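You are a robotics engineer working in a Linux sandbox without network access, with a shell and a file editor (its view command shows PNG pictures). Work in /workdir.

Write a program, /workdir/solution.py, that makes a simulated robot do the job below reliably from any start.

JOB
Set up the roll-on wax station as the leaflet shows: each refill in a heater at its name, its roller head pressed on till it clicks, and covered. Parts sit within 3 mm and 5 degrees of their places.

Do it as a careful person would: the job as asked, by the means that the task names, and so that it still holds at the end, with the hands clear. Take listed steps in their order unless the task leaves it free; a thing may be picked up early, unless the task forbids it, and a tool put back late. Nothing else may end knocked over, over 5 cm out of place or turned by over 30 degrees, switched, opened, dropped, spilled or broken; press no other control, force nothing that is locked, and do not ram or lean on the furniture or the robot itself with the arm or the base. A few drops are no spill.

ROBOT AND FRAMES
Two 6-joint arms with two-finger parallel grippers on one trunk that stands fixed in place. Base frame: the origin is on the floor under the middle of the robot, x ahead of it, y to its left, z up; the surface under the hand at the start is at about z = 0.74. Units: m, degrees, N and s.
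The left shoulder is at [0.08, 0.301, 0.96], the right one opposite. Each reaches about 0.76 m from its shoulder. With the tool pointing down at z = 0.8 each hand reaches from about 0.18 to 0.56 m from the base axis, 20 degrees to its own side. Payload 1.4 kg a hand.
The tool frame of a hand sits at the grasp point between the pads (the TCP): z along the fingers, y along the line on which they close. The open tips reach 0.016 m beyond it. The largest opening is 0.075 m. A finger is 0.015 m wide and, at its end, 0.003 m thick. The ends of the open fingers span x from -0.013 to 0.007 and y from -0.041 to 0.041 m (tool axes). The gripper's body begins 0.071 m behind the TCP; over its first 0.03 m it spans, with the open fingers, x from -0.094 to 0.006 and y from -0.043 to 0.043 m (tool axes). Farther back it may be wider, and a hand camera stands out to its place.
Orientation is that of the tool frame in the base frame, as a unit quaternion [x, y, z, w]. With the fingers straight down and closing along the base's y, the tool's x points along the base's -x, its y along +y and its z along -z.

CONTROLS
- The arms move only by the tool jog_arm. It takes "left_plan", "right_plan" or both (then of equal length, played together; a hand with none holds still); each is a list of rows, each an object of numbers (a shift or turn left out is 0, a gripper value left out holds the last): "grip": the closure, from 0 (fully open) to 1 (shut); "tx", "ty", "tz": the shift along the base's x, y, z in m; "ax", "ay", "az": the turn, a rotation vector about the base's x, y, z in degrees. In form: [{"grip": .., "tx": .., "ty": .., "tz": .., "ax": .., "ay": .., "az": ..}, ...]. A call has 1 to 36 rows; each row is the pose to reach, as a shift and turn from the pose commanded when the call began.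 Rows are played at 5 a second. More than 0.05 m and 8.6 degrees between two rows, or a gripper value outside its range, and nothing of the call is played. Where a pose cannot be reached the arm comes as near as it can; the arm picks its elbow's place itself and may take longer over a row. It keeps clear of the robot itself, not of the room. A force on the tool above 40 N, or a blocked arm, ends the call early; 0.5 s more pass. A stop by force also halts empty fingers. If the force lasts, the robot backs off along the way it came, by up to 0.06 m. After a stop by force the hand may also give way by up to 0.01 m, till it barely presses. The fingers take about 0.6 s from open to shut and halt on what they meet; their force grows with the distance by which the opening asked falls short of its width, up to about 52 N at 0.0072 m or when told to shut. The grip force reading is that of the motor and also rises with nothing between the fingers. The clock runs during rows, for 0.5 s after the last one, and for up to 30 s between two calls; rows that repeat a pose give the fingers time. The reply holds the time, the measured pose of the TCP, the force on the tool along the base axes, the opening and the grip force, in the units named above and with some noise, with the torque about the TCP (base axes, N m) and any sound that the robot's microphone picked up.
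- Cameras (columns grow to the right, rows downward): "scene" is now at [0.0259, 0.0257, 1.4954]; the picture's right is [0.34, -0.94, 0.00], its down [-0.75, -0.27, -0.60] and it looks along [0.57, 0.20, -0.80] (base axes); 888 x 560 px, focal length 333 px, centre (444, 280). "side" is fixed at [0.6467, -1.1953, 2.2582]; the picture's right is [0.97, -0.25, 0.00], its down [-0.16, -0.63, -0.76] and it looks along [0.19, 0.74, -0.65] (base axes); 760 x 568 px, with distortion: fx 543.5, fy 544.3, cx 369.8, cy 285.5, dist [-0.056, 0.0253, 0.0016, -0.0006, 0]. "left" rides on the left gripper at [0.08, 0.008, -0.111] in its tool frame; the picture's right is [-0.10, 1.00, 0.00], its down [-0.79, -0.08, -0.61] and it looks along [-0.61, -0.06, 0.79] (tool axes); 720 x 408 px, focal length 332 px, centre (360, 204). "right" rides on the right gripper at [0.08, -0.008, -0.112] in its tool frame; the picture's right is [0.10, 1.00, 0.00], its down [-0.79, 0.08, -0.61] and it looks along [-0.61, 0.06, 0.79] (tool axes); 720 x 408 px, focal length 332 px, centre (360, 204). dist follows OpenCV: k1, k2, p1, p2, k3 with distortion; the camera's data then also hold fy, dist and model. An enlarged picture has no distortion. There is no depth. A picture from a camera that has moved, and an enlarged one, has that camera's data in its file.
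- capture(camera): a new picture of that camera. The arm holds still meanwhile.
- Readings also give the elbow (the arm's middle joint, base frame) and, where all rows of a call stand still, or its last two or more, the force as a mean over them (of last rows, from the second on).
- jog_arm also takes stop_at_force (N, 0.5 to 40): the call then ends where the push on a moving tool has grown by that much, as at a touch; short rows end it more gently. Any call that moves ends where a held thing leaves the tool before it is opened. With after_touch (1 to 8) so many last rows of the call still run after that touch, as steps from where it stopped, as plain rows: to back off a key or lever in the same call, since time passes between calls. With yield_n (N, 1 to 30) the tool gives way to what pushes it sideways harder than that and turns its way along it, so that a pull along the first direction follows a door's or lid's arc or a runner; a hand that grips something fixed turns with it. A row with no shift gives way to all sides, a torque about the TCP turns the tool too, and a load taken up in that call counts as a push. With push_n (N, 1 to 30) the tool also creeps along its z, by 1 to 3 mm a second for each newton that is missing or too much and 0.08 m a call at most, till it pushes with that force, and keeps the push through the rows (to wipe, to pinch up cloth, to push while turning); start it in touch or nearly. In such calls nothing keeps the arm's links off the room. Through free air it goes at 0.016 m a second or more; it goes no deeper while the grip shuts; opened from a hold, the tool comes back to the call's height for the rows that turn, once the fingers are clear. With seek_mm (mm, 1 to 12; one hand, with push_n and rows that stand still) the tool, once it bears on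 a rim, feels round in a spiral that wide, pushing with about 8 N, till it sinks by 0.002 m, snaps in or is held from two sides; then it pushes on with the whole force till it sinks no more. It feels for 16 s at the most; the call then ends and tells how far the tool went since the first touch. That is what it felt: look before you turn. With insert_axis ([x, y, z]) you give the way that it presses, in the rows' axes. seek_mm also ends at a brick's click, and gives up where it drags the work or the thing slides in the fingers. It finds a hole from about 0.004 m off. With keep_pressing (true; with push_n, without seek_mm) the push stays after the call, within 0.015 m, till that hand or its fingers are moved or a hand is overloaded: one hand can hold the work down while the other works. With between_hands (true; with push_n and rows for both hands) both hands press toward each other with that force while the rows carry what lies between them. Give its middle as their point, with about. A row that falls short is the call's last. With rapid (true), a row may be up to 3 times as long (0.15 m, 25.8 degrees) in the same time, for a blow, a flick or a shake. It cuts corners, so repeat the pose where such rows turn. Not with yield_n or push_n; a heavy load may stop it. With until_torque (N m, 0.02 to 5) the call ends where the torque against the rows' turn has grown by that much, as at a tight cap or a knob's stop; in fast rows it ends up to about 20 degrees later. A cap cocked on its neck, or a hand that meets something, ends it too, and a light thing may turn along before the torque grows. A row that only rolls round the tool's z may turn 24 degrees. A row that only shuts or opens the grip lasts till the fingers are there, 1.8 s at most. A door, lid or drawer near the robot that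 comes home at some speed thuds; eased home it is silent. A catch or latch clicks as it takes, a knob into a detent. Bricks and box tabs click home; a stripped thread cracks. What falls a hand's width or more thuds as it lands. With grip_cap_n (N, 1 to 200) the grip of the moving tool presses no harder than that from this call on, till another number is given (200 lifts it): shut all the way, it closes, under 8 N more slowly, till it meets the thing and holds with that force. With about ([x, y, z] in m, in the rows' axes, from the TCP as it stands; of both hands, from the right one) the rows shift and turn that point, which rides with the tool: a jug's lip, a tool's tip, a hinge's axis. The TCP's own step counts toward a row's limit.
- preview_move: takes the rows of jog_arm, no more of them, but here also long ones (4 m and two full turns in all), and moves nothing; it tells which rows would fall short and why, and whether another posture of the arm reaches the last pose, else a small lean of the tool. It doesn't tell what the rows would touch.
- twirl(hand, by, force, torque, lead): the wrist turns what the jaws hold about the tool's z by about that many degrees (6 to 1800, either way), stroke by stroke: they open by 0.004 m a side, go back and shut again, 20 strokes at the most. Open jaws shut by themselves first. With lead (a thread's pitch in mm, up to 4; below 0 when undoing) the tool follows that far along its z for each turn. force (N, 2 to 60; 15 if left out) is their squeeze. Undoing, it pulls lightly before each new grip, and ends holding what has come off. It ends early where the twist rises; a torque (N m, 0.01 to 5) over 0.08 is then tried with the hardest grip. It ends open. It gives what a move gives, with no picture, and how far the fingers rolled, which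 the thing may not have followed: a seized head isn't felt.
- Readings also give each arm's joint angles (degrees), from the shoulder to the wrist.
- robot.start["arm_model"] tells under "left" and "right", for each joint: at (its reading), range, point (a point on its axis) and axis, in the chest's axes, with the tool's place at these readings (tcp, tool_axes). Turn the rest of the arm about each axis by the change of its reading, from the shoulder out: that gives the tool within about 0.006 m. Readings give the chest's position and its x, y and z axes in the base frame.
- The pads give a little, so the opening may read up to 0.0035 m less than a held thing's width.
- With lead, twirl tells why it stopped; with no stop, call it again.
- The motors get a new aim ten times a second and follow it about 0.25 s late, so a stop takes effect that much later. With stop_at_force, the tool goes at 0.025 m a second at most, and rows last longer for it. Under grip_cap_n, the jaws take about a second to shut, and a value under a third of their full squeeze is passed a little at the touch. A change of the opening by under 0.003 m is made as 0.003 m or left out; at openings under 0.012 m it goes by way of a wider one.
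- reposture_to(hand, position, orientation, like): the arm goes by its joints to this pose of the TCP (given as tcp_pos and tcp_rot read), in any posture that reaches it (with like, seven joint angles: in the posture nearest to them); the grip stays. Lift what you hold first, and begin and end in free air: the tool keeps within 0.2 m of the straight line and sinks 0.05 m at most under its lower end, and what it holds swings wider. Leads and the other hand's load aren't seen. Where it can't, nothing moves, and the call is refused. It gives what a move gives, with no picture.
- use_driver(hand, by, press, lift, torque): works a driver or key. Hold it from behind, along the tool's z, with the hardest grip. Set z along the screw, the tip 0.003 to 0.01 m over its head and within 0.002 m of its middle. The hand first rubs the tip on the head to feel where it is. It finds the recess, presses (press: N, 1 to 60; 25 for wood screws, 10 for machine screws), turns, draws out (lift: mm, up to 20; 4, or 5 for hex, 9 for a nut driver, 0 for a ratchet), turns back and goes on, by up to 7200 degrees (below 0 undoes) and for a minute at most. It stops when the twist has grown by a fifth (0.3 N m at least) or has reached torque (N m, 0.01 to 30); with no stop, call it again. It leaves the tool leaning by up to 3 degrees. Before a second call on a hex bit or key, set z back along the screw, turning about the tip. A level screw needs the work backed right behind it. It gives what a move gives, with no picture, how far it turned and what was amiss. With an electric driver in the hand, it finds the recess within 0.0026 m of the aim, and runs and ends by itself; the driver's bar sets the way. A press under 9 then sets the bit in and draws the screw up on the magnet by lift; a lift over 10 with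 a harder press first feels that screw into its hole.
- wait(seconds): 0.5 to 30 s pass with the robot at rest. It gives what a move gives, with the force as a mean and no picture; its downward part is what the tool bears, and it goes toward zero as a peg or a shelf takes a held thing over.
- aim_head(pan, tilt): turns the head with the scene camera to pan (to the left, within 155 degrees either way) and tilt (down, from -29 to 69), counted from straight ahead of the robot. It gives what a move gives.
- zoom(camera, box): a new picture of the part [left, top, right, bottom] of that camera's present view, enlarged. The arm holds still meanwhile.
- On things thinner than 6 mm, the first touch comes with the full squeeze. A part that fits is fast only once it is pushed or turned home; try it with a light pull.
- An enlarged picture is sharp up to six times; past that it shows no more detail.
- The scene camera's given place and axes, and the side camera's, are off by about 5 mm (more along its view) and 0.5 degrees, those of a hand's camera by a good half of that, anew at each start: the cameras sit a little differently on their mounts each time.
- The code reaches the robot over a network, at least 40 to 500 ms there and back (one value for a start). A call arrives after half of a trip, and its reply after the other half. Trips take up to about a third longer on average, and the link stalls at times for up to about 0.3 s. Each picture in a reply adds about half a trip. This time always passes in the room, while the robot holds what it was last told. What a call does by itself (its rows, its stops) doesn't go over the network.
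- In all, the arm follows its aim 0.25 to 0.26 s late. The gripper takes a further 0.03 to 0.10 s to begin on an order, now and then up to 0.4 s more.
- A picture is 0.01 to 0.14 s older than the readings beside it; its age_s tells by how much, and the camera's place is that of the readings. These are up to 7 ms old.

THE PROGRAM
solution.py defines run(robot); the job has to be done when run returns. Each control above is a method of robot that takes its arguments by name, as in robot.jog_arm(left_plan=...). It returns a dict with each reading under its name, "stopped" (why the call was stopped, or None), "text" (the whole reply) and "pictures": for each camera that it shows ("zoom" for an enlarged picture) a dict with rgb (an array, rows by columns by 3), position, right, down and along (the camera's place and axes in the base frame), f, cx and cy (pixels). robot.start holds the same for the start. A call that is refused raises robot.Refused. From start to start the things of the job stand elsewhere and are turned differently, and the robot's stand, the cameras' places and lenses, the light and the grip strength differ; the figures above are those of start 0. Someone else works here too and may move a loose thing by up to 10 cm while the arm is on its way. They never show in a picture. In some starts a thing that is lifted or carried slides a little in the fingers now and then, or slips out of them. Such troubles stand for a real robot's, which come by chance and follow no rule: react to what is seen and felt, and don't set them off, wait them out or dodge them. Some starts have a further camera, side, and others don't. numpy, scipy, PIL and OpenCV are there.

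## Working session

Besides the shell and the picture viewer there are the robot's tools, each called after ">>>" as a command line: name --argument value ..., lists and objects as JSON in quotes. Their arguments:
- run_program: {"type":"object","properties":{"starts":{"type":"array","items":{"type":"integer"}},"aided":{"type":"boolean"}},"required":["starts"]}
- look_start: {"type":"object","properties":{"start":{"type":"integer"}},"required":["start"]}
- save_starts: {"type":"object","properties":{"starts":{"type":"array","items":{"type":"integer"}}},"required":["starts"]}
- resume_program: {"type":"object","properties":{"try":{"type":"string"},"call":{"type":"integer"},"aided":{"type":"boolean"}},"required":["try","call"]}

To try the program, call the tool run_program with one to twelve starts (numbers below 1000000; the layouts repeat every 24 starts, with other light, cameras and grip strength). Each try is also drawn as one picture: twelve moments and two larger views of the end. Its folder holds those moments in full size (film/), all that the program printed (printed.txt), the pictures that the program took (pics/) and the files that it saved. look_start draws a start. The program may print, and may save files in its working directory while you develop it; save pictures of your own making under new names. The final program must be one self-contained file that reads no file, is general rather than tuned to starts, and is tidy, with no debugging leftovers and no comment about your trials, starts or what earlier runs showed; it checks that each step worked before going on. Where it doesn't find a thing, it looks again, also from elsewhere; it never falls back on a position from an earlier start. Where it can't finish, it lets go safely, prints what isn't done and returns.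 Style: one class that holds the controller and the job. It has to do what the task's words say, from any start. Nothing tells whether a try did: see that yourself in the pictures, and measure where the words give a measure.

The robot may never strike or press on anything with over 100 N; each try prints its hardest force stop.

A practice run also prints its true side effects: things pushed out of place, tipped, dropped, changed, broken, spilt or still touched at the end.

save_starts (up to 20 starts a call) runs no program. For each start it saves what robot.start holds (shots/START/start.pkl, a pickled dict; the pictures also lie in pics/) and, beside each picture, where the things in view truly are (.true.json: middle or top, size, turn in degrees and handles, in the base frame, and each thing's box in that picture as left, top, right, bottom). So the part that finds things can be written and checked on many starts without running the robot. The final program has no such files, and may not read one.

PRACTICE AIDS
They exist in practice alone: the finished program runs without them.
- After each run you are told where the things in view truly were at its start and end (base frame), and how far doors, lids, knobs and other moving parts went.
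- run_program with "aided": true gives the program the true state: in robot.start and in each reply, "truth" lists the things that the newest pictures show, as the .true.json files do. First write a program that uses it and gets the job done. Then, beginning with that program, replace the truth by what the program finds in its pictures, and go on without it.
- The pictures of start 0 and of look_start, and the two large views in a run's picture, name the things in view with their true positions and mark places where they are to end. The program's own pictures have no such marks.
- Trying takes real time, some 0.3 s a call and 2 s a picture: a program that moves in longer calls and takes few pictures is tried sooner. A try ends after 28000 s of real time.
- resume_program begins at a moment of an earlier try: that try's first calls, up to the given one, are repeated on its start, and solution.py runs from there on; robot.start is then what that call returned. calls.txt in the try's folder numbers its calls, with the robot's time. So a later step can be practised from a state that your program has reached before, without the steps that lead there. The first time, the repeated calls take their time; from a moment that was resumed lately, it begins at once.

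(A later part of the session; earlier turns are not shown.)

```bash
cd /workdir; cat src/d_picture.py src/e_0class.py src/e_filter.py
```

```text
# Matching the models to pictures. A view is a thing's pose in the camera's frame.

def camera_pose(data):
    left, _, right = np.linalg.svd(np.transpose([data["right"], data["down"], data["along"]]))
    return pose(left @ right, data["position"])


def lens_of(data):
    return Record(focal=data["f"], centre=np.array([data["cx"], data["cy"]]) - 0.5,
                  size=np.array(data["rgb"].shape[1::-1]))


def make_picture(data):
    """A picture with its brightness, redness and yellowness on a logarithmic scale."""
    mix = np.array([[0.3, 1.0, 0.4], [0.5, -1.0, 0.4], [0.2, 0.0, -0.8]], "f4")
    return Record(tone=cv2.GaussianBlur(np.log(data["rgb"].astype("f4") + 25) @ mix, (0, 0), 0.7), **vars(lens_of(data)))


def project(picture, points):
    return picture.focal * points[..., :2] / np.maximum(points[..., 2:], 0.01) + picture.centre


def within(picture, pixels, border=4):
    return ((pixels > border) & (pixels < picture.size - border)).all(-1)


def hidden(planes, eye, points, slack):
    """Which lines of sight pass through the convex hull."""
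    near, far = planes[:, :3] @ eye + planes[:, 3] + slack, points @ planes[:, :3].T + planes[:, 3] + slack
    crossing = near / (near - far + 1e-12)
    enters, leaves = np.where(near > 0, crossing, 0).max(1), np.where(far > 0, crossing, 1).min(1)
    return ~((near > 0) & (far > 0)).any(1) & (enters < leaves)


def own_edges(shape, view):
    """The edge points that would show with nothing else in the way."""
    eye = -view[:3, 3] @ view[:3, :3]
    turned = (unit(eye - shape.points)[:, None] * shape.normals).sum(2)
    index = np.flatnonzero((turned.prod(1) < 0) | (shape.sharp & (turned.min(1) > 0.1)))
    if len(shape.hulls) > 1:
        for planes in shape.hulls:
            index = index[~hidden(planes, eye, shape.points[index], 0.2 * MM)]
    return index


def unblocked(points, blockers):
    """Which points, given in the camera's frame, lie behind none of the (hulls, view) blockers."""
    free = np.ones(len(points), bool)
    for hulls, view in blockers:
        back = inv(view)
        for planes in hulls:
            free &= ~hidden(planes, back[:3, 3], apply(back, points), -0.8 * MM)
    return free


def past_balls(points, centres, radii):
    """Which points, given in the camera's frame, lie behind none of the balls."""
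    nearest = np.clip(points @ centres.T / (points ** 2).sum(1)[:, None], 0, 1)[..., None] * points[:, None]
    return (norm(nearest - centres, axis=2) >= radii).all(1)


def trace(picture, shape, view, index):
    """Edge points in the camera's frame, their pixels and the directions across the edges."""
    points, tangents = apply(view, shape.points[index]), shape.tangents[index] @ view[:3, :3].T
    along = unit(tangents[:, :2] - points[:, :2] / points[:, 2:] * tangents[:, 2:])
    return points, project(picture, points), along[:, ::-1] * [1, -1]


def profiles(picture, pixels, across, reach):
    """Places and strengths of the picture's edges on short lines across the model's edges."""
    steps = np.arange(-reach - 2, reach + 3)
    tone = 0
    for aside in (-1.5, 0, 1.5):
        line = ((pixels + aside * across[:, ::-1] * [1, -1])[:, None] + steps[:, None] * across[:, None]).astype("f4")
        tone = tone + cv2.remap(picture.tone, line, None, cv2.INTER_LINEAR, borderMode=cv2.BORDER_REPLICATE) / 3
    slope = norm(tone[:, 2:] - tone[:, :-2], axis=2)
    before, here, after = slope[:, :-2], slope[:, 1:-1], slope[:, 2:]
    peak = (here > before) & (here >= after) & (here > 0.02)
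    places = steps[2:-2] + peak * 0.5 * (before - after) / np.minimum(before - 2 * here + after, -1e-9)
    return places, peak * here ** 2 / (here ** 2 + 0.06 ** 2) * (0.5 + 0.5 * here / (here + 0.25))


def backing(places, strengths, spot, width):
    """The edges' votes for a spot on each line, and how well they back it."""
    votes = strengths * np.exp(-0.5 * ((places - spot) / width) ** 2)
    return votes, votes.sum(1) / (votes.sum(1) + 0.15)


def match(picture, shape, view, leeway, expected, doubt, in_sight):
    """Fits a shape to the edges, from within leeway of view, with a prior (expected, doubt) on its pose."""
    prior, draws = inv(doubt), np.random.default_rng(0).normal(0, 1.3, (6, 1500))
    grain = max(1, 0.3 * MM * picture.focal / apply(view, shape.middle[None])[0, 2])
    for stage, width in enumerate(grain * np.array([2.5, 2.5, 1.5, 1.0, 0.9])):
        if stage < 3:
            every = own_edges(shape, view)
            points = apply(view, shape.points[every])
            index = every[within(picture, project(picture, points)) & in_sight(points)]
            if len(index) < 20:
                return None
        points, pixels, across = trace(picture, shape, view, index)
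        pull = np.c_[across, -(across * points[:, :2]).sum(1) / points[:, 2]] * picture.focal / points[:, 2:]
        pull = pull @ view[:3, :3]
        slopes = np.c_[pull, np.cross(shape.points[index], pull)]
        if stage == 0:
            trials = np.linalg.cholesky(leeway) @ draws
            moves = slopes @ trials
            if moves.std() > 1.5:
                reach = int(min(3 * moves.std() + 3, 40 * grain))
                merit = cv2.GaussianBlur(profiles(picture, pixels, across, reach)[1], (0, 1), 1 + moves.std() / 8)
                found = np.take_along_axis(merit, np.clip(np.rint(moves).astype(int) + reach, 0, 2 * reach), 1)
                view = view @ twist(trials[:, np.argmax(found.mean(0) * (1 - 0.004 * (draws ** 2).sum(0)))])
            continue
        places, strengths = profiles(picture, pixels, across, int(2.5 * width) + 2)
        worth = min(1, shape.step * picture.focal / points[:, 2].mean() / 5) / width ** 2
        astray, step = untwist(inv(expected) @ view), np.zeros(6)
        for _ in range(3):
            votes, support = backing(places, strengths, (slopes @ step)[:, None], width)
            weighted = slopes.T * support * worth
            information = weighted @ slopes + prior
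            step = np.linalg.solve(information, weighted @ ((votes * places).sum(1) / (votes.sum(1) + 1e-9))
                                   - prior @ astray)
        view = view @ twist(step)
    astray, around = untwist(inv(expected) @ view), profiles(picture, pixels[::2], across[::2], int(8 * width))
    fit = Record(view=view, doubt=inv(information), support=support.mean() / shape.clarity, merit=(support - 0.45).sum(),
                 shown=len(index) / len(every), surprise=np.sqrt(astray @ prior @ astray), astray=astray,
                 contrast=support.mean() - np.mean([backing(*around, side * 5 * width, width)[1] for side in (1, -1)]))
    fit.pixels, fit.each = pixels, support  #D
    return fit


def silhouette(picture, shape, view):
    """The mask of the pixels that a thing covers."""
    mask = np.zeros(picture.size[::-1], "u1")
    corners = apply(view, shape.corners)
    if corners[:, 2].min() > 0.01:
        outline = cv2.convexHull(np.rint(np.clip(project(picture, corners), -5000, 5000) * 8).astype("i4"))
        cv2.fillConvexPoly(mask, outline, 1, shift=3)
    return mask


def colour_map(picture, colour):
    """How well each pixel fits a colour. White things are grey and brighter than what lies around them."""
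    tone = cv2.GaussianBlur(picture.tone, (0, 0), 1) - picture.neutral
    light, hue = tone[..., 0], tone[..., 1:]
    if colour is None:
        span = int(picture.focal * 0.2)
        around = cv2.morphologyEx(light, cv2.MORPH_OPEN, np.ones((span, span), "u1"))
        return np.clip(np.maximum(light - 0.1, light - around - 0.12) / 0.15, 0, 1) * (norm(hue, axis=2) < 0.055)
    colour = np.array(colour, "f4")
    nearest = np.clip(hue @ colour / (colour @ colour), 0.8, 1.2)[..., None] * colour
    return np.exp(-0.5 * (norm(hue - nearest, axis=2) / (0.012 + 0.16 * norm(colour))) ** 2) * (light > -1.2)


def edge_maps(tone):
    """For eight directions, how clearly an edge runs across each near every pixel."""
    along_x, along_y = cv2.Sobel(tone, -1, 1, 0) / 4, cv2.Sobel(tone, -1, 0, 1) / 4
    xx, yy, xy = (cv2.GaussianBlur(product.sum(2), (0, 0), 0.6)
                  for product in (along_x ** 2, along_y ** 2, along_x * along_y))
    maps = [np.maximum((xx - yy) * np.cos(angle) + 2 * xy * np.sin(angle), 0) / (xx + yy + 0.12 ** 2)
            for angle in np.arange(8) * np.pi / 4]
    return np.array([cv2.GaussianBlur(layer.astype("f4") ** 2, (0, 0), 0.9) for layer in maps])


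def distinct(found, shape):
    """The best eight of these (score, pose) pairs that differ from each other."""
    best = []
    for _, place in sorted(found, key=lambda entry: -entry[0]):
        if len(best) < 8 and all(norm(apply(place, shape.corners) - apply(other, shape.corners), axis=1).max()
                                 > 0.35 * norm(shape.half[:2]) for other in best):
            best.append(place)
    return best


def scan(picture, camera, shape, colour, bounds):
    """The best places within the bounds for a large thing, by its upper edges and its colour."""
    coarse = Record(focal=picture.focal / 4, centre=(picture.centre - 1.5) / 4, size=picture.size // 4)
    tone, colour, clear = (cv2.resize(layer.astype("f4"), tuple(coarse.size), interpolation=cv2.INTER_AREA)
                           for layer in (picture.tone, colour, picture.open))
    maps = np.concatenate([edge_maps(tone * 1.5) - 0.1, [colour - 0.6]]) * (clear > 0.99)
    maps[:, [0, -1]] = maps[:, :, [0, -1]] = 0
    upper = np.flatnonzero(shape.sharp & (shape.normals[..., 2].max(1) > 0.4))
    upper = upper[np.linspace(0, len(upper) - 1, 48).astype(int)]
    points = np.vstack([shape.points[upper], shape.middle + 0.7 * (shape.points[upper[::4]] - shape.middle)])
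    back, grid = inv(camera), np.reshape(np.mgrid[slice(*bounds.x, 0.01), slice(*bounds.y, 0.01), TABLE:1], (3, -1)).T
    grid = grid[within(coarse, project(coarse, apply(back, grid)), -15)]
    found = []
    for lying in turn(2, radians(np.arange(*bounds.yaw, 3))) if len(grid) else ():
        seen = (apply(back, grid)[:, None] + points @ (back @ lying)[:3, :3].T).astype("f4")
        tangents = (shape.tangents[upper] @ (back @ lying)[:3, :3].T).astype("f4")
        along = tangents[:, :2] * seen[:, :48, 2:] - seen[:, :48, :2] * tangents[:, 2:]
        layer = np.rint(np.arctan2(-along[..., 0], along[..., 1]) * 8 / np.pi).astype(int) % 8
        u, v = np.moveaxis(np.rint(project(coarse, seen)).clip(0, coarse.size - 1).astype(int), -1, 0)
        score = maps[layer, v[:, :48], u[:, :48]].mean(1) + 0.25 * maps[8, v[:, 48:], u[:, 48:]].mean(1)
        found.append((score.max(), pose(place=grid[score.argmax()]) @ lying))
    return distinct(found, shape)


def sweep(picture, camera, shape, colour, seed, floor):
    """The best places for a part that lies on the floor under the seed pixel, over all the ways it can lie."""
    ray = unit(np.r_[seed - picture.centre, picture.focal])
    axes = Rotation.align_vectors([ray], [UP])[0].as_matrix()
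    eye, heights = camera @ pose(axes), -apply(shape.lying, shape.corners - shape.middle)[..., 2].min(1)
    if eye[2, 2] > -0.2:
        return []
    depths = (floor + heights - eye[2, 3]) / eye[2, 2]
    focal, reach, half = 27 * depths.min() / norm(shape.half), 18, 64
    close = Record(focal=focal, centre=np.full(2, half - 0.5), size=np.full(2, 2 * half))
    lenses = [np.c_[np.eye(3, 2) * f, np.r_[c, 1]] for f, c in ((picture.focal, picture.centre),
                                                                (3 * focal, np.full(2, 3 * half - 0.5)))]
    layers = cv2.warpPerspective(np.dstack([picture.tone, colour]), lenses[1] @ axes.T @ inv(lenses[0]),
                                 (6 * half, 6 * half), borderMode=cv2.BORDER_REPLICATE)
    layers = cv2.resize(layers, (2 * half, 2 * half), interpolation=cv2.INTER_AREA)
    maps = np.concatenate([edge_maps(layers[..., :3]), layers[None, ..., 3]])
    windows = np.lib.stride_tricks.sliding_window_view(maps, (2 * reach + 1,) * 2, (1, 2))
    found = []
    for lying, depth in zip(shape.lying, depths):
        view = shift(0, 0, depth) @ pose(eye[:3, :3].T) @ lying @ pose(place=-shape.middle)
        index = own_edges(shape, view)
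        _, pixels, across = trace(close, shape, view, index[::len(index) // 70 + 1])
        layer = np.rint(np.arctan2(across[:, 1], across[:, 0]) * 8 / np.pi).astype(int) % 8
        rim = project(close, apply(view, shape.skin))
        inner = np.vstack([pixels[::2], rim[::len(rim) // 20 + 1]])
        (u, v), (inner_u, inner_v) = (np.clip(np.rint(spots).astype(int) - reach, 0, 2 * (half - reach) - 1).T
                                      for spots in (pixels, half + 0.72 * (inner - half)))
        score = windows[layer, v, u].mean(0) * (0.1 + windows[8, inner_v, inner_u].mean(0))
        down, right = np.unravel_index(score.argmax(), score.shape)
        sight = eye[:3, :3] @ [right - reach, down - reach, focal]
        middle = eye[:3, 3] + sight * depth * eye[2, 2] / sight[2]
        found.append((score.max(), pose(place=middle) @ lying @ pose(place=-shape.middle)))
    return distinct(found, shape)


def gaps_to(boxes, centres, radii=0):
    """For each row of balls, the least gap to each of the boxes."""
    gaps = np.ones((len(centres), len(boxes)))
    low, high = centres.min((0, 1)), centres.max((0, 1))
    for column, (frame, half) in enumerate(boxes):
        if norm(frame[:3, 3] - np.clip(frame[:3, 3], low, high)) < norm(half) + 0.1:
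            beyond = abs((centres - frame[:3, 3]) @ frame[:3, :3]) - half
            outside = np.sqrt((np.maximum(beyond, 0) ** 2).sum(-1))
            gaps[:, column] = (outside + np.minimum(beyond.max(-1), 0) - radii).min(-1)
    return gaps


class Setback(Exception):
    """A step went otherwise than planned, and has to be looked at anew."""


class WaxStation:
    """Controller and job."""

    def __init__(self, robot):
        self.robot = robot
        self.covariance = np.zeros((0, 0))
        self.things, self.spare, self.stacks, self.seats = [], [], ([], [], []), {}
        self.searching, self.clicked, self.cover_axis = True, False, UP
        self.arms = [self.new_arm("left", 1), self.new_arm("right", -1)]

    def new_arm(self, name, side):
        start, base = self.robot.start, shift(0.06, 0.3 * side, 0.96)
        tool, data = self.read_tool(name, start), start["pictures"][name]
        joints = inverse(inv(base) @ tool)[0]
        rest = shift(0.24, 0.14 * side, 0.08) @ turn(2, radians(-27 * side)) @ turn(1, radians(-45)) @ DOWN
        arm = Record(key=object(), name=name, side=side, base=base, joints=joints, command=joints.copy(),
                     rest=inverse(rest)[0], error=ARM_ERROR.copy(), slots=self.new_slots(np.diag(ARM_DOUBT ** 2)),
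                     opening=start[f"{name}_gripper_width"], load=None, mount=inv(tool) @ camera_pose(data), greys=[],
                     lens=lens_of(data), adrift=False, angles=start[f"{name}_joint angles"])
        arm.camera = self.new_node(arm, arm.mount, spread(np.array([2, 2, 3]), 0.25))
        return arm

    # What is where

    def new_node(self, parent, local, doubt, **fields):
        """A frame that hangs on an arm, on another node or (None) on the table, with its place in the filter."""
        return Record(key=object(), parent=parent, local=local, slots=self.new_slots(doubt), **fields)

    def new_slots(self, doubt):
        first = len(self.covariance)
        self.covariance = np.pad(self.covariance, (0, len(doubt)))
        self.covariance[first:, first:] = doubt
        return np.arange(first, first + len(doubt))

    def other(self, arm):
        return self.arms[arm is self.arms[0]]

    @staticmethod
    def true_tool(arm, joints, lag=0, error=None):
        error = arm.error if error is None else error
        return arm.base @ twist(error[..., -6:]) @ forward(joints + deviation(joints, lag, error))

    def where(self, node):
        if node is None:
            return np.eye(4)
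        if node in self.arms:
            return self.true_tool(node, node.joints, node.command - node.joints)
        return self.where(node.parent) @ node.local

    def sensitivity(self, node):
        """How the node's pose, in its own axes, changes with the filter's state."""
        slopes = np.zeros((6, len(self.covariance)))
        if node in self.arms:
            nudged = self.true_tool(node, node.joints, node.command - node.joints,
                                    node.error + 1e-5 * np.eye(len(node.error)))
            slopes[:, node.slots] = untwist(inv(self.where(node)) @ nudged).T / 1e-5
        elif node is not None:
            slopes = adjoint(inv(node.local)) @ self.sensitivity(node.parent)
            slopes[:, node.slots] += np.eye(6)
        return slopes

    def relative(self, node, reference):
        """The node's pose seen from the reference, and its sensitivity."""
        view = inv(self.where(reference)) @ self.where(node)
        return view, self.sensitivity(node) - adjoint(inv(view)) @ self.sensitivity(reference)

    def absorb(self, node, reference, view, doubt, noise):
        """Takes in that the node, give or take the noise, has this pose and doubt seen from the reference."""
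        expected, slopes = self.relative(node, reference)
        shared = self.covariance @ slopes.T
        weight = inv(slopes @ shared + noise)
        wanted = view @ twist(-noise @ weight @ untwist(inv(expected) @ view))
        gain = shared @ inv(slopes @ shared + 1e-14 * np.eye(6))
        for _ in range(2):
            change = gain @ untwist(inv(self.where(node)) @ self.where(reference) @ wanted)
            for arm in self.arms:
                arm.error += change[arm.slots]
            for each in self.things + [arm.camera for arm in self.arms]:
                each.local = each.local @ twist(change[each.slots])
        self.covariance -= shared @ (weight - weight @ doubt @ weight) @ shared.T
        self.covariance = (self.covariance + self.covariance.T) / 2

    def assume(self, node, reference, view, noise):
        """Takes in a measured or known pose of the node."""
        expected, slopes = self.relative(node, reference)
        prior = slopes @ self.covariance @ slopes.T + 1e-14 * np.eye(6)
        doubt = inv(inv(prior) + inv(noise))
        self.absorb(node, reference, expected @ twist(doubt @ inv(noise) @ untwist(inv(expected) @ view)), doubt,
                    1e-14 * np.eye(6))

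    def put(self, thing, parent, local):
        """Forgets what was known of the thing's place, and gives it a new one."""
        thing.parent, thing.local = parent, local
        self.covariance[thing.slots] = self.covariance[:, thing.slots] = 0

    def wobble(self, thing, reference, length, angle):
        """The covariance of a thing that may be off by these mm and degrees along the reference's axes."""
        axes = adjoint(pose((inv(self.where(thing)) @ self.where(reference))[:3, :3], thing.shape.middle))
        return axes @ spread(np.array(length), np.array(angle)) @ axes.T

    def loosen(self, thing, doubt):
        self.covariance[np.ix_(thing.slots, thing.slots)] += doubt
```

```bash
cd /workdir; cat src/e_seeing.py
```

```text
    # Seeing

    def photograph(self, arm, thing=None):
        """A picture from the hand's camera, enlarged around the thing if one is given."""
        if thing is None:
            data = self.robot.capture(camera=arm.name)["pictures"][arm.name]
        else:
            middle = apply(inv(self.where(arm.camera)) @ self.where(thing), thing.shape.middle[None])[0]
            half = arm.lens.size / 2 * np.clip((norm(thing.shape.half) + 0.03) / middle[2] * 2, 0.2, 1)
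            centre = np.clip(project(arm.lens, middle), half, arm.lens.size - half)
            frame = np.r_[centre - half, centre + half].round().astype(int).tolist()
            data = self.robot.zoom(camera=arm.name, box=frame)["pictures"]["zoom"]
        self.take_reading(arm, camera_pose(data) @ inv(arm.mount))
        picture = make_picture(data)
        if len(arm.greys) < 3 and thing is None:
            lit = picture.tone[picture.tone[..., 0] > 4.6][::97]
            arm.greys.append(lit[norm(lit[:, 1:] - np.median(lit[:, 1:], 0), axis=1) < 0.1])
        picture.arm, picture.neutral = arm, np.median(np.vstack(arm.greys), 0)
        picture.seen = []
        return picture

    def sight_test(self, arm, thing, view):
        """A test of which points around a thing with this view are hidden neither by other things nor by the arms."""
        back, second = inv(self.where(arm.camera)), self.other(arm)
        blockers = [(finger_model(round(each.opening, 3)).screens, back @ self.where(each)) for each in self.arms]
        middle = apply(view, thing.shape.middle[None])[0]
        for other in self.things:
            if other is not thing and other.kind != "board" and not other.lost:
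                place = back @ self.where(other)
                theirs = apply(place, other.shape.middle[None])[0]
                sight = np.clip(theirs @ middle / (middle @ middle), 0, 1) * middle
                if norm(theirs - sight) < norm(thing.shape.half) + norm(other.shape.half):
                    blockers.append((other.shape.hulls, place))
        centres, radii = self.balls(second, second.joints, second.opening)
        centres, radii = apply(back, centres[radii > 0]), radii[radii > 0]
        return lambda points: unblocked(points, blockers) & past_balls(points, centres, radii)

    def fit(self, picture, thing, slack=0, leeway=None):
        """Matches the thing where it is expected, give or take the slack."""
        view, slopes = self.relative(thing, picture.arm.camera)
        if apply(view, thing.shape.corners)[:, 2].min() < 0.02:
            return None
        share = thing.shape.roughness * MM / norm(thing.shape.half)
        sight = view[:3, 3] @ view[:3, :3] + thing.shape.middle
        noise = self.wobble(thing, thing, thing.shape.roughness, np.degrees(1.3 * share))
        noise[:3, :3] += np.outer(sight, sight) * share ** 2
        if thing.parent is picture.arm and not np.any(slack):
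            noise += self.wobble(thing, thing.parent, 0.1, (0.1, 4, 0.1))
        doubt = slopes @ self.covariance @ slopes.T + noise + slack
        fit = match(picture, thing.shape, view, doubt if leeway is None else leeway, view, doubt,
                    self.sight_test(picture.arm, thing, view))
        if fit:
            fit.noise, fit.slack = noise, slack
        return fit

    def accept(self, picture, thing, fit):
        self.loosen(thing, fit.slack)
        self.absorb(thing, picture.arm.camera, fit.view, fit.doubt, fit.noise)
        picture.seen.append(thing)
        thing.lost = False

    def slack(self, thing):
        """How far a thing may have been nudged, or may have slid in the fingers."""
        if thing.parent in self.arms:
            return self.wobble(thing, thing.parent, (7, 0.5, 7), (1, 12, 1))
        if thing.kind in FITTINGS:
            return self.wobble(thing, None, (6, 6, 1), (0.1, 0.1, 3))
        return self.wobble(thing, None, *((2, 3) if thing.parent else (4, (4, 4, 6))))

    def track(self, picture):
        """Updates all known things from the picture, and marks those that are not where they were."""
        for thing in sorted(self.things, key=lambda each: -norm(each.shape.half)):
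            fit = thing.kind != "leaflet" and self.fit(picture, thing)
            if not fit or (fit.shown < 0.25 and (fit.support < 0.88 or fit.surprise > 3 or not thing.parent)):
                continue
            if fit.shown > 0.3 and (fit.support < 0.88 or fit.surprise > 4):
                wider = self.fit(picture, thing, self.slack(thing))
                least = 0.82 if thing.parent is picture.arm else 0.72
                if wider and wider.support > max(least, fit.support + (0.06 if fit.surprise < 4.5 else -0.02)):
                    fit = wider
            if fit.support > 0.72 and fit.surprise < 5:
                self.accept(picture, thing, fit)
            elif fit.shown > 0.5 and fit.support < 0.5:
                thing.lost = True
        return picture

    def identify(self, picture, thing, places, colour):
        """The best match for the thing among these places and their lookalikes. The thing is put there."""
        shape, before, fits = thing.shape, thing.local, []
        loose = ((40, 40, 0.3), (0.05, 0.05, 30)) if thing.kind in FITTINGS else ((30, 30, 6), (9, 9, 20))

        def attempt(place):
            self.put(thing, None, place)
            fit = self.fit(picture, thing, self.wobble(thing, None, *loose),
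                           self.wobble(thing, None, min(55 * norm(shape.half) + 1, 8), 3))
            if fit and fit.surprise < 5:
                covered, fit.start = silhouette(picture, shape, fit.view) > 0, place
                if colour[covered].sum() > 0.15 * covered.sum() * fit.shown:
                    fits.append(fit)

        for place in places:
            attempt(place)
        best = max(fits, key=lambda fit: fit.merit, default=None)
        if best and shape.lookalikes:
            del fits[:]
            for lookalike in shape.lookalikes:
                attempt(self.where(picture.arm.camera) @ best.view @ lookalike)
            best = max(fits + [best], key=lambda fit: fit.support + 0.1 * fit.start[:3, 2] @ self.cover_axis)
        self.put(thing, None, best.start if best else before)
        return best

    def open_ground(self, picture, kind):
        """Marks the pixels where a thing of this kind may show: in the work area, and not behind something known."""
        camera = self.where(picture.arm.camera)
        pixels = np.moveaxis(np.mgrid[:picture.size[1]:4, :picture.size[0]:4][::-1], 0, -1)
        rays = np.dstack([pixels - picture.centre, np.full(pixels.shape[:2], picture.focal)]) / picture.focal
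        sights = rays @ camera[:3, :3].T
        ground = camera[:3, 3] + sights * (camera[2, 3] - TABLE - 0.03) / np.maximum(-sights[..., 2:], 0.01)
        free = (abs(ground[..., :2] - [0.5, 0]) < [0.3, 0.7]).all(-1) | (kind in FITTINGS)
        fingers = [(finger_model(round(picture.arm.opening, 3)).screens, inv(picture.arm.camera.local))]
        free &= unblocked(rays.reshape(-1, 3) * 0.3, fingers).reshape(free.shape)
        picture.open = cv2.resize(free.astype("u1"), tuple(picture.size), interpolation=cv2.INTER_NEAREST) > 0
        for thing in self.things:
            beneath = thing.kind == "board" or (thing.kind == "dock" and KINDS[kind][2] and kind != "board")
            if not beneath and not thing.lost:
                picture.open &= silhouette(picture, thing.shape, inv(camera) @ self.where(thing)) == 0

    def missing(self, kind):
        return KINDS[kind][1] - sum(thing.kind == kind for thing in self.things)

    def discover(self, picture, kinds):
        """Searches the picture for things of these kinds that are not yet known."""
        for kind in filter(self.missing, kinds):
            colour, tried = colour_map(picture, KINDS[kind][2]), np.zeros(picture.size[::-1], "u1")
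            for _ in range(8):
                thing = self.spare.pop() if self.spare else self.new_node(None, np.eye(4), spread(1, 1))
                thing.kind, thing.shape, thing.lost, thing.penalty = kind, SHAPES[KINDS[kind][0]], False, np.zeros((2, 1))
                self.open_ground(picture, kind)
                if kind in FITTINGS:
                    found = more = self.spot_fitting(picture, thing, colour, tried)
                else:
                    found, more = self.spot_part(picture, thing, colour, tried)
                if not found:
                    self.spare.append(thing)
                if not more or not self.missing(kind):
                    break

    def spot_fitting(self, picture, thing, colour, tried):
        camera = self.where(picture.arm.camera)
        for other in self.find(thing.kind):
            tried |= silhouette(picture, other.shape, inv(camera) @ self.where(other)) * (other is not thing)
        colour = colour * picture.open * (tried == 0)
        places = scan(picture, camera, thing.shape, colour, FITTINGS[thing.kind])
        return self.adopt(picture, thing, self.identify(picture, thing, places, colour))

    def spot_part(self, picture, thing, colour, tried):
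        """Tries the likeliest patch of colour, then an enlarged picture of it. Tells: found, and worth going on."""
        arm, camera = picture.arm, self.where(picture.arm.camera)
        size = picture.focal * norm(thing.shape.half) / (camera[2, 3] - TABLE) * 0.8
        scale = max(1, size / 10)
        patch, around, left = (cv2.resize(layer.astype("f4"), None, fx=1 / scale, fy=1 / scale,
                                          interpolation=cv2.INTER_AREA)
                               for layer in (colour * picture.open, colour, picture.open & (tried == 0)))
        mass = left * (cv2.GaussianBlur(patch, (0, 0), 0.4 * size / scale, borderType=cv2.BORDER_CONSTANT)
                       - 0.6 * cv2.GaussianBlur(around, (0, 0), 1.2 * size / scale))
        if mass.max() < 0.15:
            return False, False
        seed = (np.array(np.unravel_index(mass.argmax(), mass.shape)[::-1]) + 0.5) * scale
        cv2.circle(tried, seed.astype(int).tolist(), int(0.9 * size), 1, -1)
        fit = self.identify(picture, thing, self.places_under(picture, thing, colour, seed), colour * picture.open)
        if not fit or fit.support < 0.7 or fit.shown < 0.55:
            return False, True
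        shot = self.photograph(arm, thing)
        self.open_ground(shot, thing.kind)
        colour = colour_map(shot, KINDS[thing.kind][2])
        seed = project(shot, apply(fit.view, thing.shape.middle[None]))[0]
        places = [camera @ fit.view] + self.places_under(shot, thing, colour, seed)
        return self.adopt(shot, thing, self.identify(shot, thing, places, colour * shot.open)), True

    def places_under(self, picture, thing, colour, seed):
        """Where a part under the seed pixel may lie: on the table, or on the dock if that is behind it."""
        camera, floors = self.where(picture.arm.camera), [TABLE + 0.004]
        for dock in self.find("dock"):
            covered = silhouette(picture, dock.shape, inv(camera) @ dock.local)
            if covered[tuple(seed.clip(0, picture.size - 1).astype(int)[::-1])]:
                floors.append(TABLE + 2 * dock.shape.half[2])
        return [place for floor in floors
                for place in sweep(picture, camera, thing.shape, colour * picture.open, seed, floor)]

    def adopt(self, picture, thing, fit):
        """Takes a match for a thing if it is good enough and leaves the room of the others to them."""
        if not fit:
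            return False
        middle = apply(self.where(picture.arm.camera) @ fit.view, thing.shape.middle[None])[None]
        others = [(self.where(other) @ frame, half) for other in self.things for frame, half in other.shape.boxes
                  if (other.kind == "board") == (thing.kind == "board") and not other.lost]
        least = FITTINGS.get(thing.kind, Record(support=0.78, shown=0.7))
        self.note("adopt?", thing.kind, np.round(middle[0, 0] * 100), "%.2f %.2f c%.2f up%.1f" % (fit.support, fit.shown, fit.contrast, thing.local[2, 2]))  #D
        if (fit.support < least.support or fit.shown < least.shown - 0.4 * thing.lost
                or (fit.contrast < 0.33 and thing.kind not in FITTINGS) or (gaps_to(others, middle) < 0.005).any()):
            return False
        if thing not in self.things:
            self.things.append(thing)
        if thing.kind == "cover":
            self.cover_axis = UP
        self.accept(picture, thing, fit)
        return True

    def forget(self, thing):
        self.things.remove(thing)
        self.spare.append(thing)
        if thing.kind == "cover":
            self.cover_axis = thing.local[:3, 2]

    def find(self, kind):
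        return [thing for thing in self.things if thing.kind == kind]

    def look(self, arm, kinds):
        """Follows the known things in a new picture, drops those that have gone, and looks for these kinds."""
        picture = self.track(self.photograph(arm))
        for thing in list(self.things):
            if thing.lost and thing.parent is None and thing.kind != "dock":
                self.forget(thing)
        self.discover(picture, kinds)

    def calibrate_mount(self, arm):
        """Finds where the camera sits on the hand, from the fingertips in its first picture."""
        fingers = self.new_node(arm, np.eye(4), spread(0.6, 0.05), shape=finger_model(round(arm.opening, 3)))
        view, slopes = self.relative(fingers, arm.camera)
        doubt = slopes @ self.covariance @ slopes.T + spread(0.1, 0.01)
        data = self.robot.start["pictures"][arm.name]
        fit = match(make_picture(data), fingers.shape, view, doubt, view, doubt, lambda points: True)
        if fit and fit.support > 0.8:
            self.absorb(fingers, arm.camera, fit.view, fit.doubt, spread(0.1, 0.01))

    def dock_views(self, arm, point):
        """Pictures of the place where the dock is looked for, each from somewhere else."""
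        earlier = []
        self.park(self.other(arm))
        for step in ((-3, 0), (0, 0), (3, 0), (0, -8), (0, 8), (-3, 0), (0, -16), (0, 16), (0, 0)):
            if self.aim(arm, np.r_[point[:2] + np.array(step) / 100, TABLE], 0.45, earlier):
                yield self.photograph(arm)
        raise Setback("the dock is not to be seen")

    def meet_dock(self, arm):
        """Looks for the dock afresh. Both arms' first sight of it sets their readings right."""
        known = self.find("dock")
        for picture in self.dock_views(arm, known[0].local[:2, 3] if known else np.array([0.5, 0])):
            others, self.things = self.things, []
            self.discover(picture, ["dock"])
            found, self.things = self.things, others + self.things
            if found:
                if known:
                    self.assume(found[0], known[0], np.eye(4), spread(0.05, 0.02))
                    self.forget(found[0])
                return self.track(picture)

    def follow_dock(self, dock):
        """Finds a dock that has been moved, with all that stands in it."""
        before, riders = dock.local, [part for stack in self.stacks for part in stack]
        for picture in self.dock_views(self.arms[int(before[1, 3] < 0)], before[:2, 3]):
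            for part in riders:
                part.lost = True
            self.open_ground(picture, "dock")
            for part in riders:
                part.lost = False
            if self.spot_fitting(picture, dock, colour_map(picture, None), np.zeros(picture.size[::-1], "u1")):
                return self.track(picture)
            dock.local = before

    def survey(self):
        """Looks over the table until everything is found."""
        for arm in self.arms:
            self.calibrate_mount(arm)
            self.park(arm)
        for arm in self.arms:
            self.discover(self.meet_dock(arm), FITTINGS)
            earlier = []
            if self.missing("leaflet") and self.aim(arm, (0.76, self.find("dock")[0].local[1, 3], 0.82), 0.62, earlier):
                self.look(arm, FITTINGS)
            for point, reach in (((0.5, 0.3 * arm.side, TABLE), 0.42), ((0.42, 0.3 * arm.side, TABLE), 0.36)):
                if self.aim(arm, point, reach, earlier):
                    self.look(arm, KINDS)
            self.park(arm)
        self.search([kind for kind in KINDS if kind != "leaflet"])

    def search(self, kinds, near=None):
        """Looks from ever new places until these things are found, first around a point if one is given."""
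        points = [(0.4, 0.2), (0.58, 0.3), (0.4, 0.42), (0.55, 0.12), (0.4, -0.2), (0.55, -0.35), (0.38, -0.42),
                  (0.38, 0), (0.62, -0.1), (0.6, 0.48), (0.45, -0.55)]
        if near is None:
            family = [self.where(thing)[:2, 3] for thing in self.things if thing.parent is None
                      and any(self.missing(kind) and kind.split()[-1] in thing.kind for kind in kinds)]
            near = np.mean(family or [(0.5, 0)], 0)
        earlier, self.searching = [], True
        for point in [near[:2]] * 2 + sorted(points, key=lambda point: norm(point - near[:2])) * 2:
            if not any(map(self.missing, kinds)):
                break
            arm = self.arms[int(point[1] < -0.02)]
            self.park(self.other(arm))
            if any(self.aim(arm, (*point, TABLE + 0.02), reach, earlier) for reach in (0.34, 0.42)):
                self.look(arm, KINDS)
        self.searching = False
```

```bash
cd /workdir; cat src/f_motion.py src/g_plan.py
```

```text
    # Moving

    def call(self, control, **arguments):
        """Uses a control and takes in its readings."""
        try:
            reply = getattr(self.robot, control)(**arguments)
        except self.robot.Refused as refusal:
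            raise Setback(f"the robot refused: {refusal}") from refusal
        self.clicked |= any(sound in str(reply.get("heard")) for sound in ("snap", "click"))
        for arm in self.arms:
            if f"{arm.name}_tcp_pos" in reply:
                self.take_reading(arm, self.read_tool(arm.name, reply))
                arm.opening, arm.angles = reply[f"{arm.name}_gripper_width"], reply[f"{arm.name}_joint angles"]
        return reply

    @staticmethod
    def read_tool(hand, reply):
        return pose(Rotation.from_quat(reply[f"{hand}_tcp_rot"]).as_matrix(), reply[f"{hand}_tcp_pos"])

    def take_reading(self, arm, tool):
        joints = inverse(inv(arm.base) @ tool)[0]
        kept = np.exp(-abs(joints - arm.joints).max() / radians(15))
        slots = arm.slots[REMAINDER]
        arm.error[REMAINDER] *= kept
        self.covariance[slots] *= kept
        self.covariance[:, slots] *= kept
        self.covariance[slots, slots] += (1 - kept ** 2) * ARM_DOUBT[REMAINDER] ** 2
        arm.joints = joints

    def solve(self, arm, tool):
        """The readings at which the true tool has that pose, and their distance from the limits."""
        joints, margin = inverse(inv(arm.base @ twist(arm.error[-6:])) @ tool)
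        joints = joints - deviation(joints, 0, arm.error)
        return joints, np.minimum(margin, np.minimum(joints - LOWEST, HIGHEST - joints).min(-1))

    def play(self, arm, commands, opening=None, **options):
        """Plays joint commands as rows, with more rows where the steps would be too long; then sets the opening."""
        path = np.vstack([arm.command, commands])
        while True:
            steps = offset(forward(path[1:]), forward(path[:-1]))
            long = np.flatnonzero((norm(steps[:, :3], axis=1) > 0.048) | (norm(steps[:, 3:], axis=1) > radians(8.3)))
            if not len(long):
                break
            path = np.insert(path, long + 1, (path[long] + path[long + 1]) / 2, 0)
        for first in range(1, len(path), 35):
            batch = path[first:first + 35]
            rows = [dict(zip(("tx", "ty", "tz", "ax", "ay", "az"), np.r_[row[:3], np.degrees(row[3:])].tolist()))
                    for row in offset(forward(batch), forward(arm.command))]
            if opening is not None and first + 35 >= len(path):
                rows.append(dict(rows[-1], grip=float(np.clip(1 - opening / OPENING, 0, 1))))
            reply = self.call("jog_arm", **{f"{arm.name}_plan": rows}, **options)
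            self.played(arm, path[first - 1:first + 35], reply)  #D
            arm.command = arm.joints.copy() if reply["stopped"] else batch[-1]
            arm.adrift |= bool(reply["stopped"])
            if arm.load and ("left the tool" in (reply["stopped"] or "") or arm.opening < arm.held_width - 0.006):
                part = self.unload(arm)
                part.lost = True
                raise Setback(f"the {part.kind} has slipped from the fingers")
            if reply["stopped"]:
                raise Setback(f"the {arm.name} arm was {reply['stopped']}")
        return reply

    def anchor(self, arm):
        """Sends an arm that was stopped to where it is, so that its commanded pose is known again."""
        if arm.adrift:
            joints, tool = arm.joints, arm.base @ forward(arm.joints)
            reply = self.call("reposture_to", hand=arm.name, position=tool[:3, 3].tolist(), like=list(arm.angles),
                              orientation=Rotation.from_matrix(tool[:3, :3]).as_quat().tolist())
            self.note("anchored", np.degrees(arm.joints - joints), reply["text"][:60])  #D
            arm.adrift = bool(reply["stopped"])
            arm.command = (arm.joints if arm.adrift else joints).copy()

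    def unload(self, arm):
        """Takes what the hand held to stay where it is."""
        part, arm.load = arm.load, None
        self.detach(part)
        return part

    def detach(self, part):
        self.put(part, None, self.where(part))
        self.loosen(part, self.wobble(part, None, 3, 3))

    def follow(self, arm, path, start=None, **options):
        """Leads the joints along a path, each with the head start that its friction takes."""
        lead, commands = np.clip((arm.command - arm.joints) / FRICTION, -1, 1), []
        last = arm.joints if start is None else start
        for joints in path:
            lead = np.clip(lead + (joints - last) / radians(0.1), -1, 1)
            commands.append(joints + lead * FRICTION)
            last = joints
        return self.play(arm, commands, **options)

    def balls(self, arm, joints, opening):
        """Centres and radii of balls that cover the arm and its hand."""
        links = frames(joints + deviation(joints, 0, arm.error))
        base, hand = arm.base @ twist(arm.error[-6:]), hand_balls(round(opening, 3))
        centres, radii = arm_balls(links)
        return apply(base, np.concatenate([apply(links[-1], hand[:, :3]), centres], -2)), np.r_[hand[:, 3], radii]

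    def floors(self):
        """The table and the boards, as boxes: (pose of the middle, half the size)."""
        return [TABLE_TOP] + [(board.local @ frame, half) for board in self.find("board")
                              for frame, half in board.shape.boxes]

    def obstacles(self, without=()):
        """Everything else to keep clear of, as boxes."""
        boxes = ROOM + [UNSEEN_PARTS] * self.searching + [UNSEEN_LEAFLET] * self.missing("leaflet")
        for thing in self.things:
            if thing not in without and thing.parent not in self.arms and thing.kind != "board":
                place = self.where(thing)
                boxes = boxes + [(place @ frame, half) for frame, half in thing.shape.boxes]
        return boxes

    def clearance(self, arm, joints, opening, boxes, planned=False):
        """For each of these postures, now or as planned for later, the gaps to the floors, the arms and each box."""
        centres, radii = self.balls(arm, joints, opening)
        floors = self.floors()
        gaps = gaps_to(floors + boxes, centres, radii)
        if arm.load and not planned:
            skins = apply(self.true_tool(arm, joints) @ arm.load.local, arm.load.shape.skin)
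            gaps = np.minimum(gaps, gaps_to(floors + boxes, skins))
        camera = centres[:, len(hand_balls(0)) - 1, None]
        own = (norm(camera - centres[:, -12:-3], axis=-1) - radii[-12:-3]).min(1) - 0.02
        other = self.other(arm)
        theirs, their_radii = self.balls(other, other.rest if planned else other.joints, other.opening)
        near = norm(centres[:, radii > 0.012, None] - theirs[their_radii > 0.012], axis=-1)
        near = (near - their_radii[their_radii > 0.012]).min((1, 2)) - 0.08
        return np.c_[gaps[:, :len(floors)].min(1), own, near, gaps[:, len(floors):]]

    def route(self, arm, goal):
        """A free path of the joints to the goal, raised at its ends where need be, or None."""
        boxes, ends = self.obstacles(), np.array([arm.joints, goal])
        gaps = self.clearance(arm, ends, arm.opening, boxes)
        lifted = ends
        for height in (0.02, 0.04, 0.06):
            joints, margin = inverse(shift(0, 0, height) @ forward(ends))
            lifted = np.where(margin[:, None] > 0, joints, lifted)
        raised = [ends, lifted] + [lifted + radians([0, -back, fold, 0, 0, 0])
                                   for back, fold in ((7, 0), (16, 0), (28, 5), (42, 20))]
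        best, least = None, 0.02
        for first, second in sorted(np.ndindex(6, 6), key=sum):
            corners = np.array([ends[0], raised[min(first, 1)][0], raised[first][0], raised[second][1],
                                raised[min(second, 1)][1], goal]).clip(LOWEST + 0.01, HIGHEST - 0.01)
            path = np.concatenate([np.linspace(a, b, 12) for a, b in zip(corners, corners[1:])])
            steps = offset(forward(path[1:]), forward(path[:-1]))
            way = np.r_[0, np.cumsum(np.maximum(norm(steps[:, :3], axis=1), norm(steps[:, 3:], axis=1) * 0.3))]
            share = np.linspace(0, 1, int(way[-1] / 0.03) + 3)[1:]
            share = way[-1] * share - min(way[-1], 0.3) * 0.11 * np.sin(2 * np.pi * share)
            path = np.transpose([np.interp(share, way, column) for column in path.T])
            needed = np.minimum(gaps[0] + 0.1 * share[:, None], gaps[1] + 0.1 * (way[-1] - share[:, None]))
            found = self.clearance(arm, path, arm.opening, boxes)
            short = (np.minimum(needed, 0.03) - 0.005 - found).max()
            if short <= 0:
                return path
            if short < least and (found > np.minimum(gaps.min(0), 0.006) - 2 * MM).all():
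                best, least = path, short
        return best

    def travel(self, arm, goal, **options):
        path = self.route(arm, goal)
        if path is None:
            raise Setback(f"the {arm.name} arm finds no free way")
        self.follow(arm, path, **options)

    def park(self, arm):
        if abs(arm.joints - arm.rest).max() > radians(6):
            self.travel(arm, arm.rest)

    def aim(self, arm, point, reach, earlier, slant=0):
        """Takes the hand's camera to a free place above the point, away from the earlier ones, and adds it to them."""
        around, steep, spin = np.reshape(np.meshgrid(radians(np.arange(0, 360, 20)), radians([12, 24, 36, 48, 58]),
                                                     radians(np.arange(0, 360, 20))), (3, -1))
        cameras = (pose(place=point) @ turn(2, around) @ turn(1, steep) @ shift(0, 0, reach) @ DOWN @ turn(2, spin)
                   @ turn(0, radians(-16)))
        joints, margin = self.solve(arm, cameras @ inv(arm.camera.local))
        cost = abs(steep - radians(slant)) + 0.25 * abs(joints - arm.joints).max(1) + 0.2 * abs(joints[:, 4:]).sum(1)
        for place in earlier:
            cost += 1.5 * np.exp(-(norm(cameras[:, :3, 3] - place, axis=1) / (0.45 * reach)) ** 2)
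        usable = np.flatnonzero(margin > radians(4))
        if len(usable):
            usable = usable[self.clearance(arm, joints[usable], arm.opening, self.obstacles()).min(1) > 0.035]
        for choice in usable[np.argsort(cost[usable])][:8]:
            path = self.route(arm, joints[choice])
            if path is not None:
                self.follow(arm, path, opening=None if arm.load else 0.004)
                earlier.append(self.where(arm.camera)[:3, 3])
                return True
        return False

    def glide(self, arm, tools, step=0.012, **options):
        """Moves the true tool in straight lines through these poses."""
        path, last = [], self.true_tool(arm, arm.joints)
        for tool in tools:
            motion = offset(tool, last)
            count = int(max(norm(motion[:3]), norm(motion[3:]) * 0.2) / step) + 1
            path.append(between(last, tool, np.arange(1, count + 1) / count))
            last = tool
        joints, margin = self.solve(arm, np.concatenate(path))
        if margin.min() < radians(-4):
            raise Setback(f"the {arm.name} arm does not reach")
        return self.follow(arm, joints, **options)

    def lift(self, arm, height):
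        """Raises the tool straight up, as far toward that height as the arm reaches."""
        tools = shift(0, 0, np.linspace(0, height, 9)[1:]) @ self.where(arm)
        reached = np.cumprod(self.solve(arm, tools)[1] > 0.01).sum()
        if reached:
            self.glide(arm, [tools[reached - 1]])

    def lift_clear(self, arm):
        """Raises what the hand holds until it is free of all that it stood in."""
        heights = np.arange(0.05, 0.14, 0.02)
        skins = apply(shift(0, 0, heights) @ self.where(arm.load), arm.load.shape.skin)
        self.lift(arm, heights[np.argmax(gaps_to(self.obstacles(), skins).min(1).clip(None, 0.008))])

    def settle(self, arm, tool, tolerance, point=(0, 0, 0), tries=4):
        """Works off what friction has left of the way, till the point of the tool is within the tolerance."""
        for _ in range(tries):
            miss = apply(tool, np.array([point])) - apply(self.where(arm), np.array([point]))
            if (abs(miss) < np.array(tolerance) * MM).all():
                break
            wanted = self.solve(arm, tool)[0]
            error, lag = wanted - arm.joints, arm.command - arm.joints
            push = np.where(error * lag > 0, np.maximum(abs(lag), FRICTION), FRICTION)
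            self.play(arm, [np.where(abs(error) > radians(0.12), wanted + np.sign(error) * push, arm.command)])

    def grip(self, arm, opening, squeeze=200):
        return self.play(arm, [arm.command], opening=opening, grip_cap_n=squeeze)

    # Planning

    def strain(self, arm, tools, opening, boxes):
        """How awkward each of these tool poses is for want of reach or room; infinite where it cannot be taken."""
        joints, margin = self.solve(arm, tools)
        cost = np.full(len(tools), np.inf)
        lowest = (apply(tools, hand_balls(0)[:, :3])[..., 2] - hand_balls(0)[:, 3]).min(1)
        possible = np.flatnonzero((margin > radians(1.5)) & (lowest > TABLE - 2 * MM))
        for first in range(0, len(possible), 200):
            some = possible[first:first + 200]
            gaps = self.clearance(arm, joints[some], opening, boxes, planned=True)
            gap, reach = gaps[:, 1:].min(1), np.degrees(margin[some])
            value = 0.1 * joints[some, 4] ** 2
            for left, wanted, weight in ((reach, 15, 1), (reach, 5, 4), (gap, 0.02, 1), (gap, 0.006, 4)):
                value += weight * np.maximum(1 - left / wanted, 0) ** 2
            cost[some] = np.where((gap > 0) & (gaps[:, 0] > -2 * MM), value, np.inf)
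        return cost

    def rate(self, arm, part, places, lift=0.05, spare=0.014, touching=None):
        """The cost of each grasp of the part at each of these places, with the fingers opened by the spare."""
        holds, boxes = grasps(part.kind), self.obstacles([part, touching])
        tools = places[:, None] @ holds.tools
        cost = np.full(tools.shape[:2], np.inf)
        usable = (tools[..., 2, 2] < 0.3) & (abs(tools[..., 2, 1]) < 0.4)
        usable[usable] = self.solve(arm, shift(0, 0, lift) @ tools[usable])[1] > radians(2)
        for width in np.unique(holds.widths):
            some = usable & (holds.widths == width)
            cost[some] = self.strain(arm, tools[some], min(width + spare, OPENING), boxes)
        return cost + 0.4 * np.arccos(-tools[..., 2, 2].clip(-1, 1)) ** 2 + 2 * abs(tools[..., 2, 1])

    def free_spots(self, part):
        """Level places amid the boards and the dock where the part can be set down."""
        others = [thing for thing in self.things if thing is not part and thing.parent is None]
        grid = np.stack(np.meshgrid(np.arange(0.3, 0.6, 0.01), np.arange(-0.5, 0.5, 0.01), [TABLE]), -1).reshape(-1, 3)
        ground = np.vstack([apply(thing.local, thing.shape.corners) for thing in others
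                            if thing.kind in ("board", "dock")])
        outline, radius = hull(ground[:, :2]), norm(part.shape.half[:2])
        level = (grid[:, :2] @ outline[:, :2].T + outline[:, 2]).max(1) < -0.01
        for board in self.find("board"):
            beyond = (abs(apply(inv(board.local), grid)) - board.shape.half)[:, :2].max(1)
            level &= (abs(beyond) > radius + 0.006) & ((beyond > 0) | (grid[:, 0] < board.local[0, 3] - 0.005))
            grid[beyond < 0, 2] += 2 * board.shape.half[2]
        boxes = [(thing.local @ frame, half) for thing in others if thing.kind != "board"
                 for frame, half in thing.shape.boxes]
        grid = grid[level]
        room = gaps_to(boxes, grid[:, None] + 0.01 * UP).min(1)
        merit = np.where(room > radius + 0.02, np.minimum(room, 0.11) - 0.1 * abs(grid[:, 1]), -1)
        spots = []
        while len(spots) < 7 and merit.max(initial=-1) > -1:
            spots.append(grid[merit.argmax()])
            merit[norm(grid - spots[-1], axis=1) < 0.08] = -1
        return spots

    def stagings(self, part):
        """Poses in which the part can be let go on the table, and the index of the pose in which each ends."""
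        shape, leans = part.shape, [np.eye(4)]
        if shape.half[2] < shape.half[0]:
            leans += [turn(axis, radians(lean)) for axis in range(1 + bool(part.parent)) for lean in (-28, -14, 14, 28)]
        ways = [(turn(2, yaw) @ lean, -count) for yaw in radians(np.arange(0, 180, 30))
                for count, lean in enumerate(leans)]
        ways += [(turn(2, yaw) @ turn(0, radians(108 if "head" in part.kind else 90)), 0)
                 for yaw in radians(np.arange(0, 360, 45))]
        places = [pose(place=spot) @ shift(0, 0, -apply(way, shape.corners - shape.middle)[:, 2].min()) @ way
                  @ pose(place=-shape.middle) for spot in self.free_spots(part) for way, _ in ways]
        return np.reshape(places, (-1, 4, 4)), np.arange(len(places)) + np.resize([end for _, end in ways], len(places))

    def first_grasps(self, part):
        """For both arms, the cost of each grasp of the part where it is now."""
        if part.parent is None:
            sunk = -gaps_to(self.floors(), apply(part.local, part.shape.corners)[None]).min()
            place = shift(0, 0, max(sunk, 0)) @ part.local
            return np.array([self.rate(arm, part, place[None])[0] for arm in self.arms]) + part.penalty
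        apart = grasp_distances(part.kind, inv(part.local))
        return np.array([np.where((apart == apart.min()) & (arm is part.parent), 0, np.inf) for arm in self.arms])

    def last_grasps(self, part, seat):
        """For both arms, the cost of each grasp with which the part is led in by the best corner and let go."""
        how, home = handling(part.kind), self.where(seat.parent) @ seat.local
        ways = home @ np.array([entry(part.kind, corner).poses[::7] for corner in CORNERS])
        costs = []
        for arm in self.arms:
            leading = self.rate(arm, part, ways.reshape(-1, 4, 4), 0, 0, seat.parent).reshape(*ways.shape[:2], -1)
            ending = self.rate(arm, part, home[None] @ shift(0, 0, how.drop * MM), (how.depth - how.drop + 25) * MM)[0]
            costs.append((leading.max(1).min(0) + ending) / 2)
        holds = grasps(part.kind)
        tilt = np.arccos(-holds.tools[:, 2, 2].clip(-1, 1))
        return costs + 1.2 * tilt ** 2 + 10 * np.maximum(tilt - 1.35, 0) + 0.2 * (holds.widths > holds.widths.min())

    def plan(self, parts, seat):
        """The best next step that brings one of the parts to the seat: straight there, or by way of the table."""
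        holds, goal = grasps(seat.kind), self.where(seat.parent) @ seat.local
        finish = self.last_grasps(parts[0], seat) + seat.penalty
        starts = [self.first_grasps(part) for part in parts]
        steps = [self.cheapest(part, start, finish[:, None], goal[None], True) for part, start in zip(parts, starts)]
        detour = 1.5 + 0.7 * seat.detours
        for part, start in zip(parts, starts):
            if min(step.cost for step in steps) < 1.5 + detour + 2 * (len(steps) > len(parts)):
                break
            places, ends = self.stagings(part)
            if len(places):
                tables = np.array([self.rate(arm, part, places) for arm in self.arms])
                onward = finish
                for _ in range(3):
                    rest = (tables + np.minimum(onward, onward[:, holds.twins])[:, None]).min((0, 2))[ends]
                    rest = rest.clip(None, 40 if part.parent else np.inf)
                    putting = tables + rest[:, None] + detour
                    onward = np.minimum(finish, putting.min(1))
                steps.append(self.cheapest(part, start, putting, places, False))
        step = min(steps, key=lambda each: each.cost)
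        if not np.isfinite(step.cost):
            raise Setback(f"no grasp brings the {seat.kind} to its place")
        return step

    def cheapest(self, part, starts, ends, places, final):
        holds = grasps(part.kind)
        total = starts[:, None] + np.array([ends, ends[..., holds.twins]])
        twin, hand, place, grasp = np.unravel_index(total.argmin(), total.shape)
        return Record(part=part, arm=self.arms[hand], cost=total.min(), grasp=holds.tools[grasp],
                      width=holds.widths[grasp], flip=turn(2, np.pi * twin), place=places[place], final=final)
```

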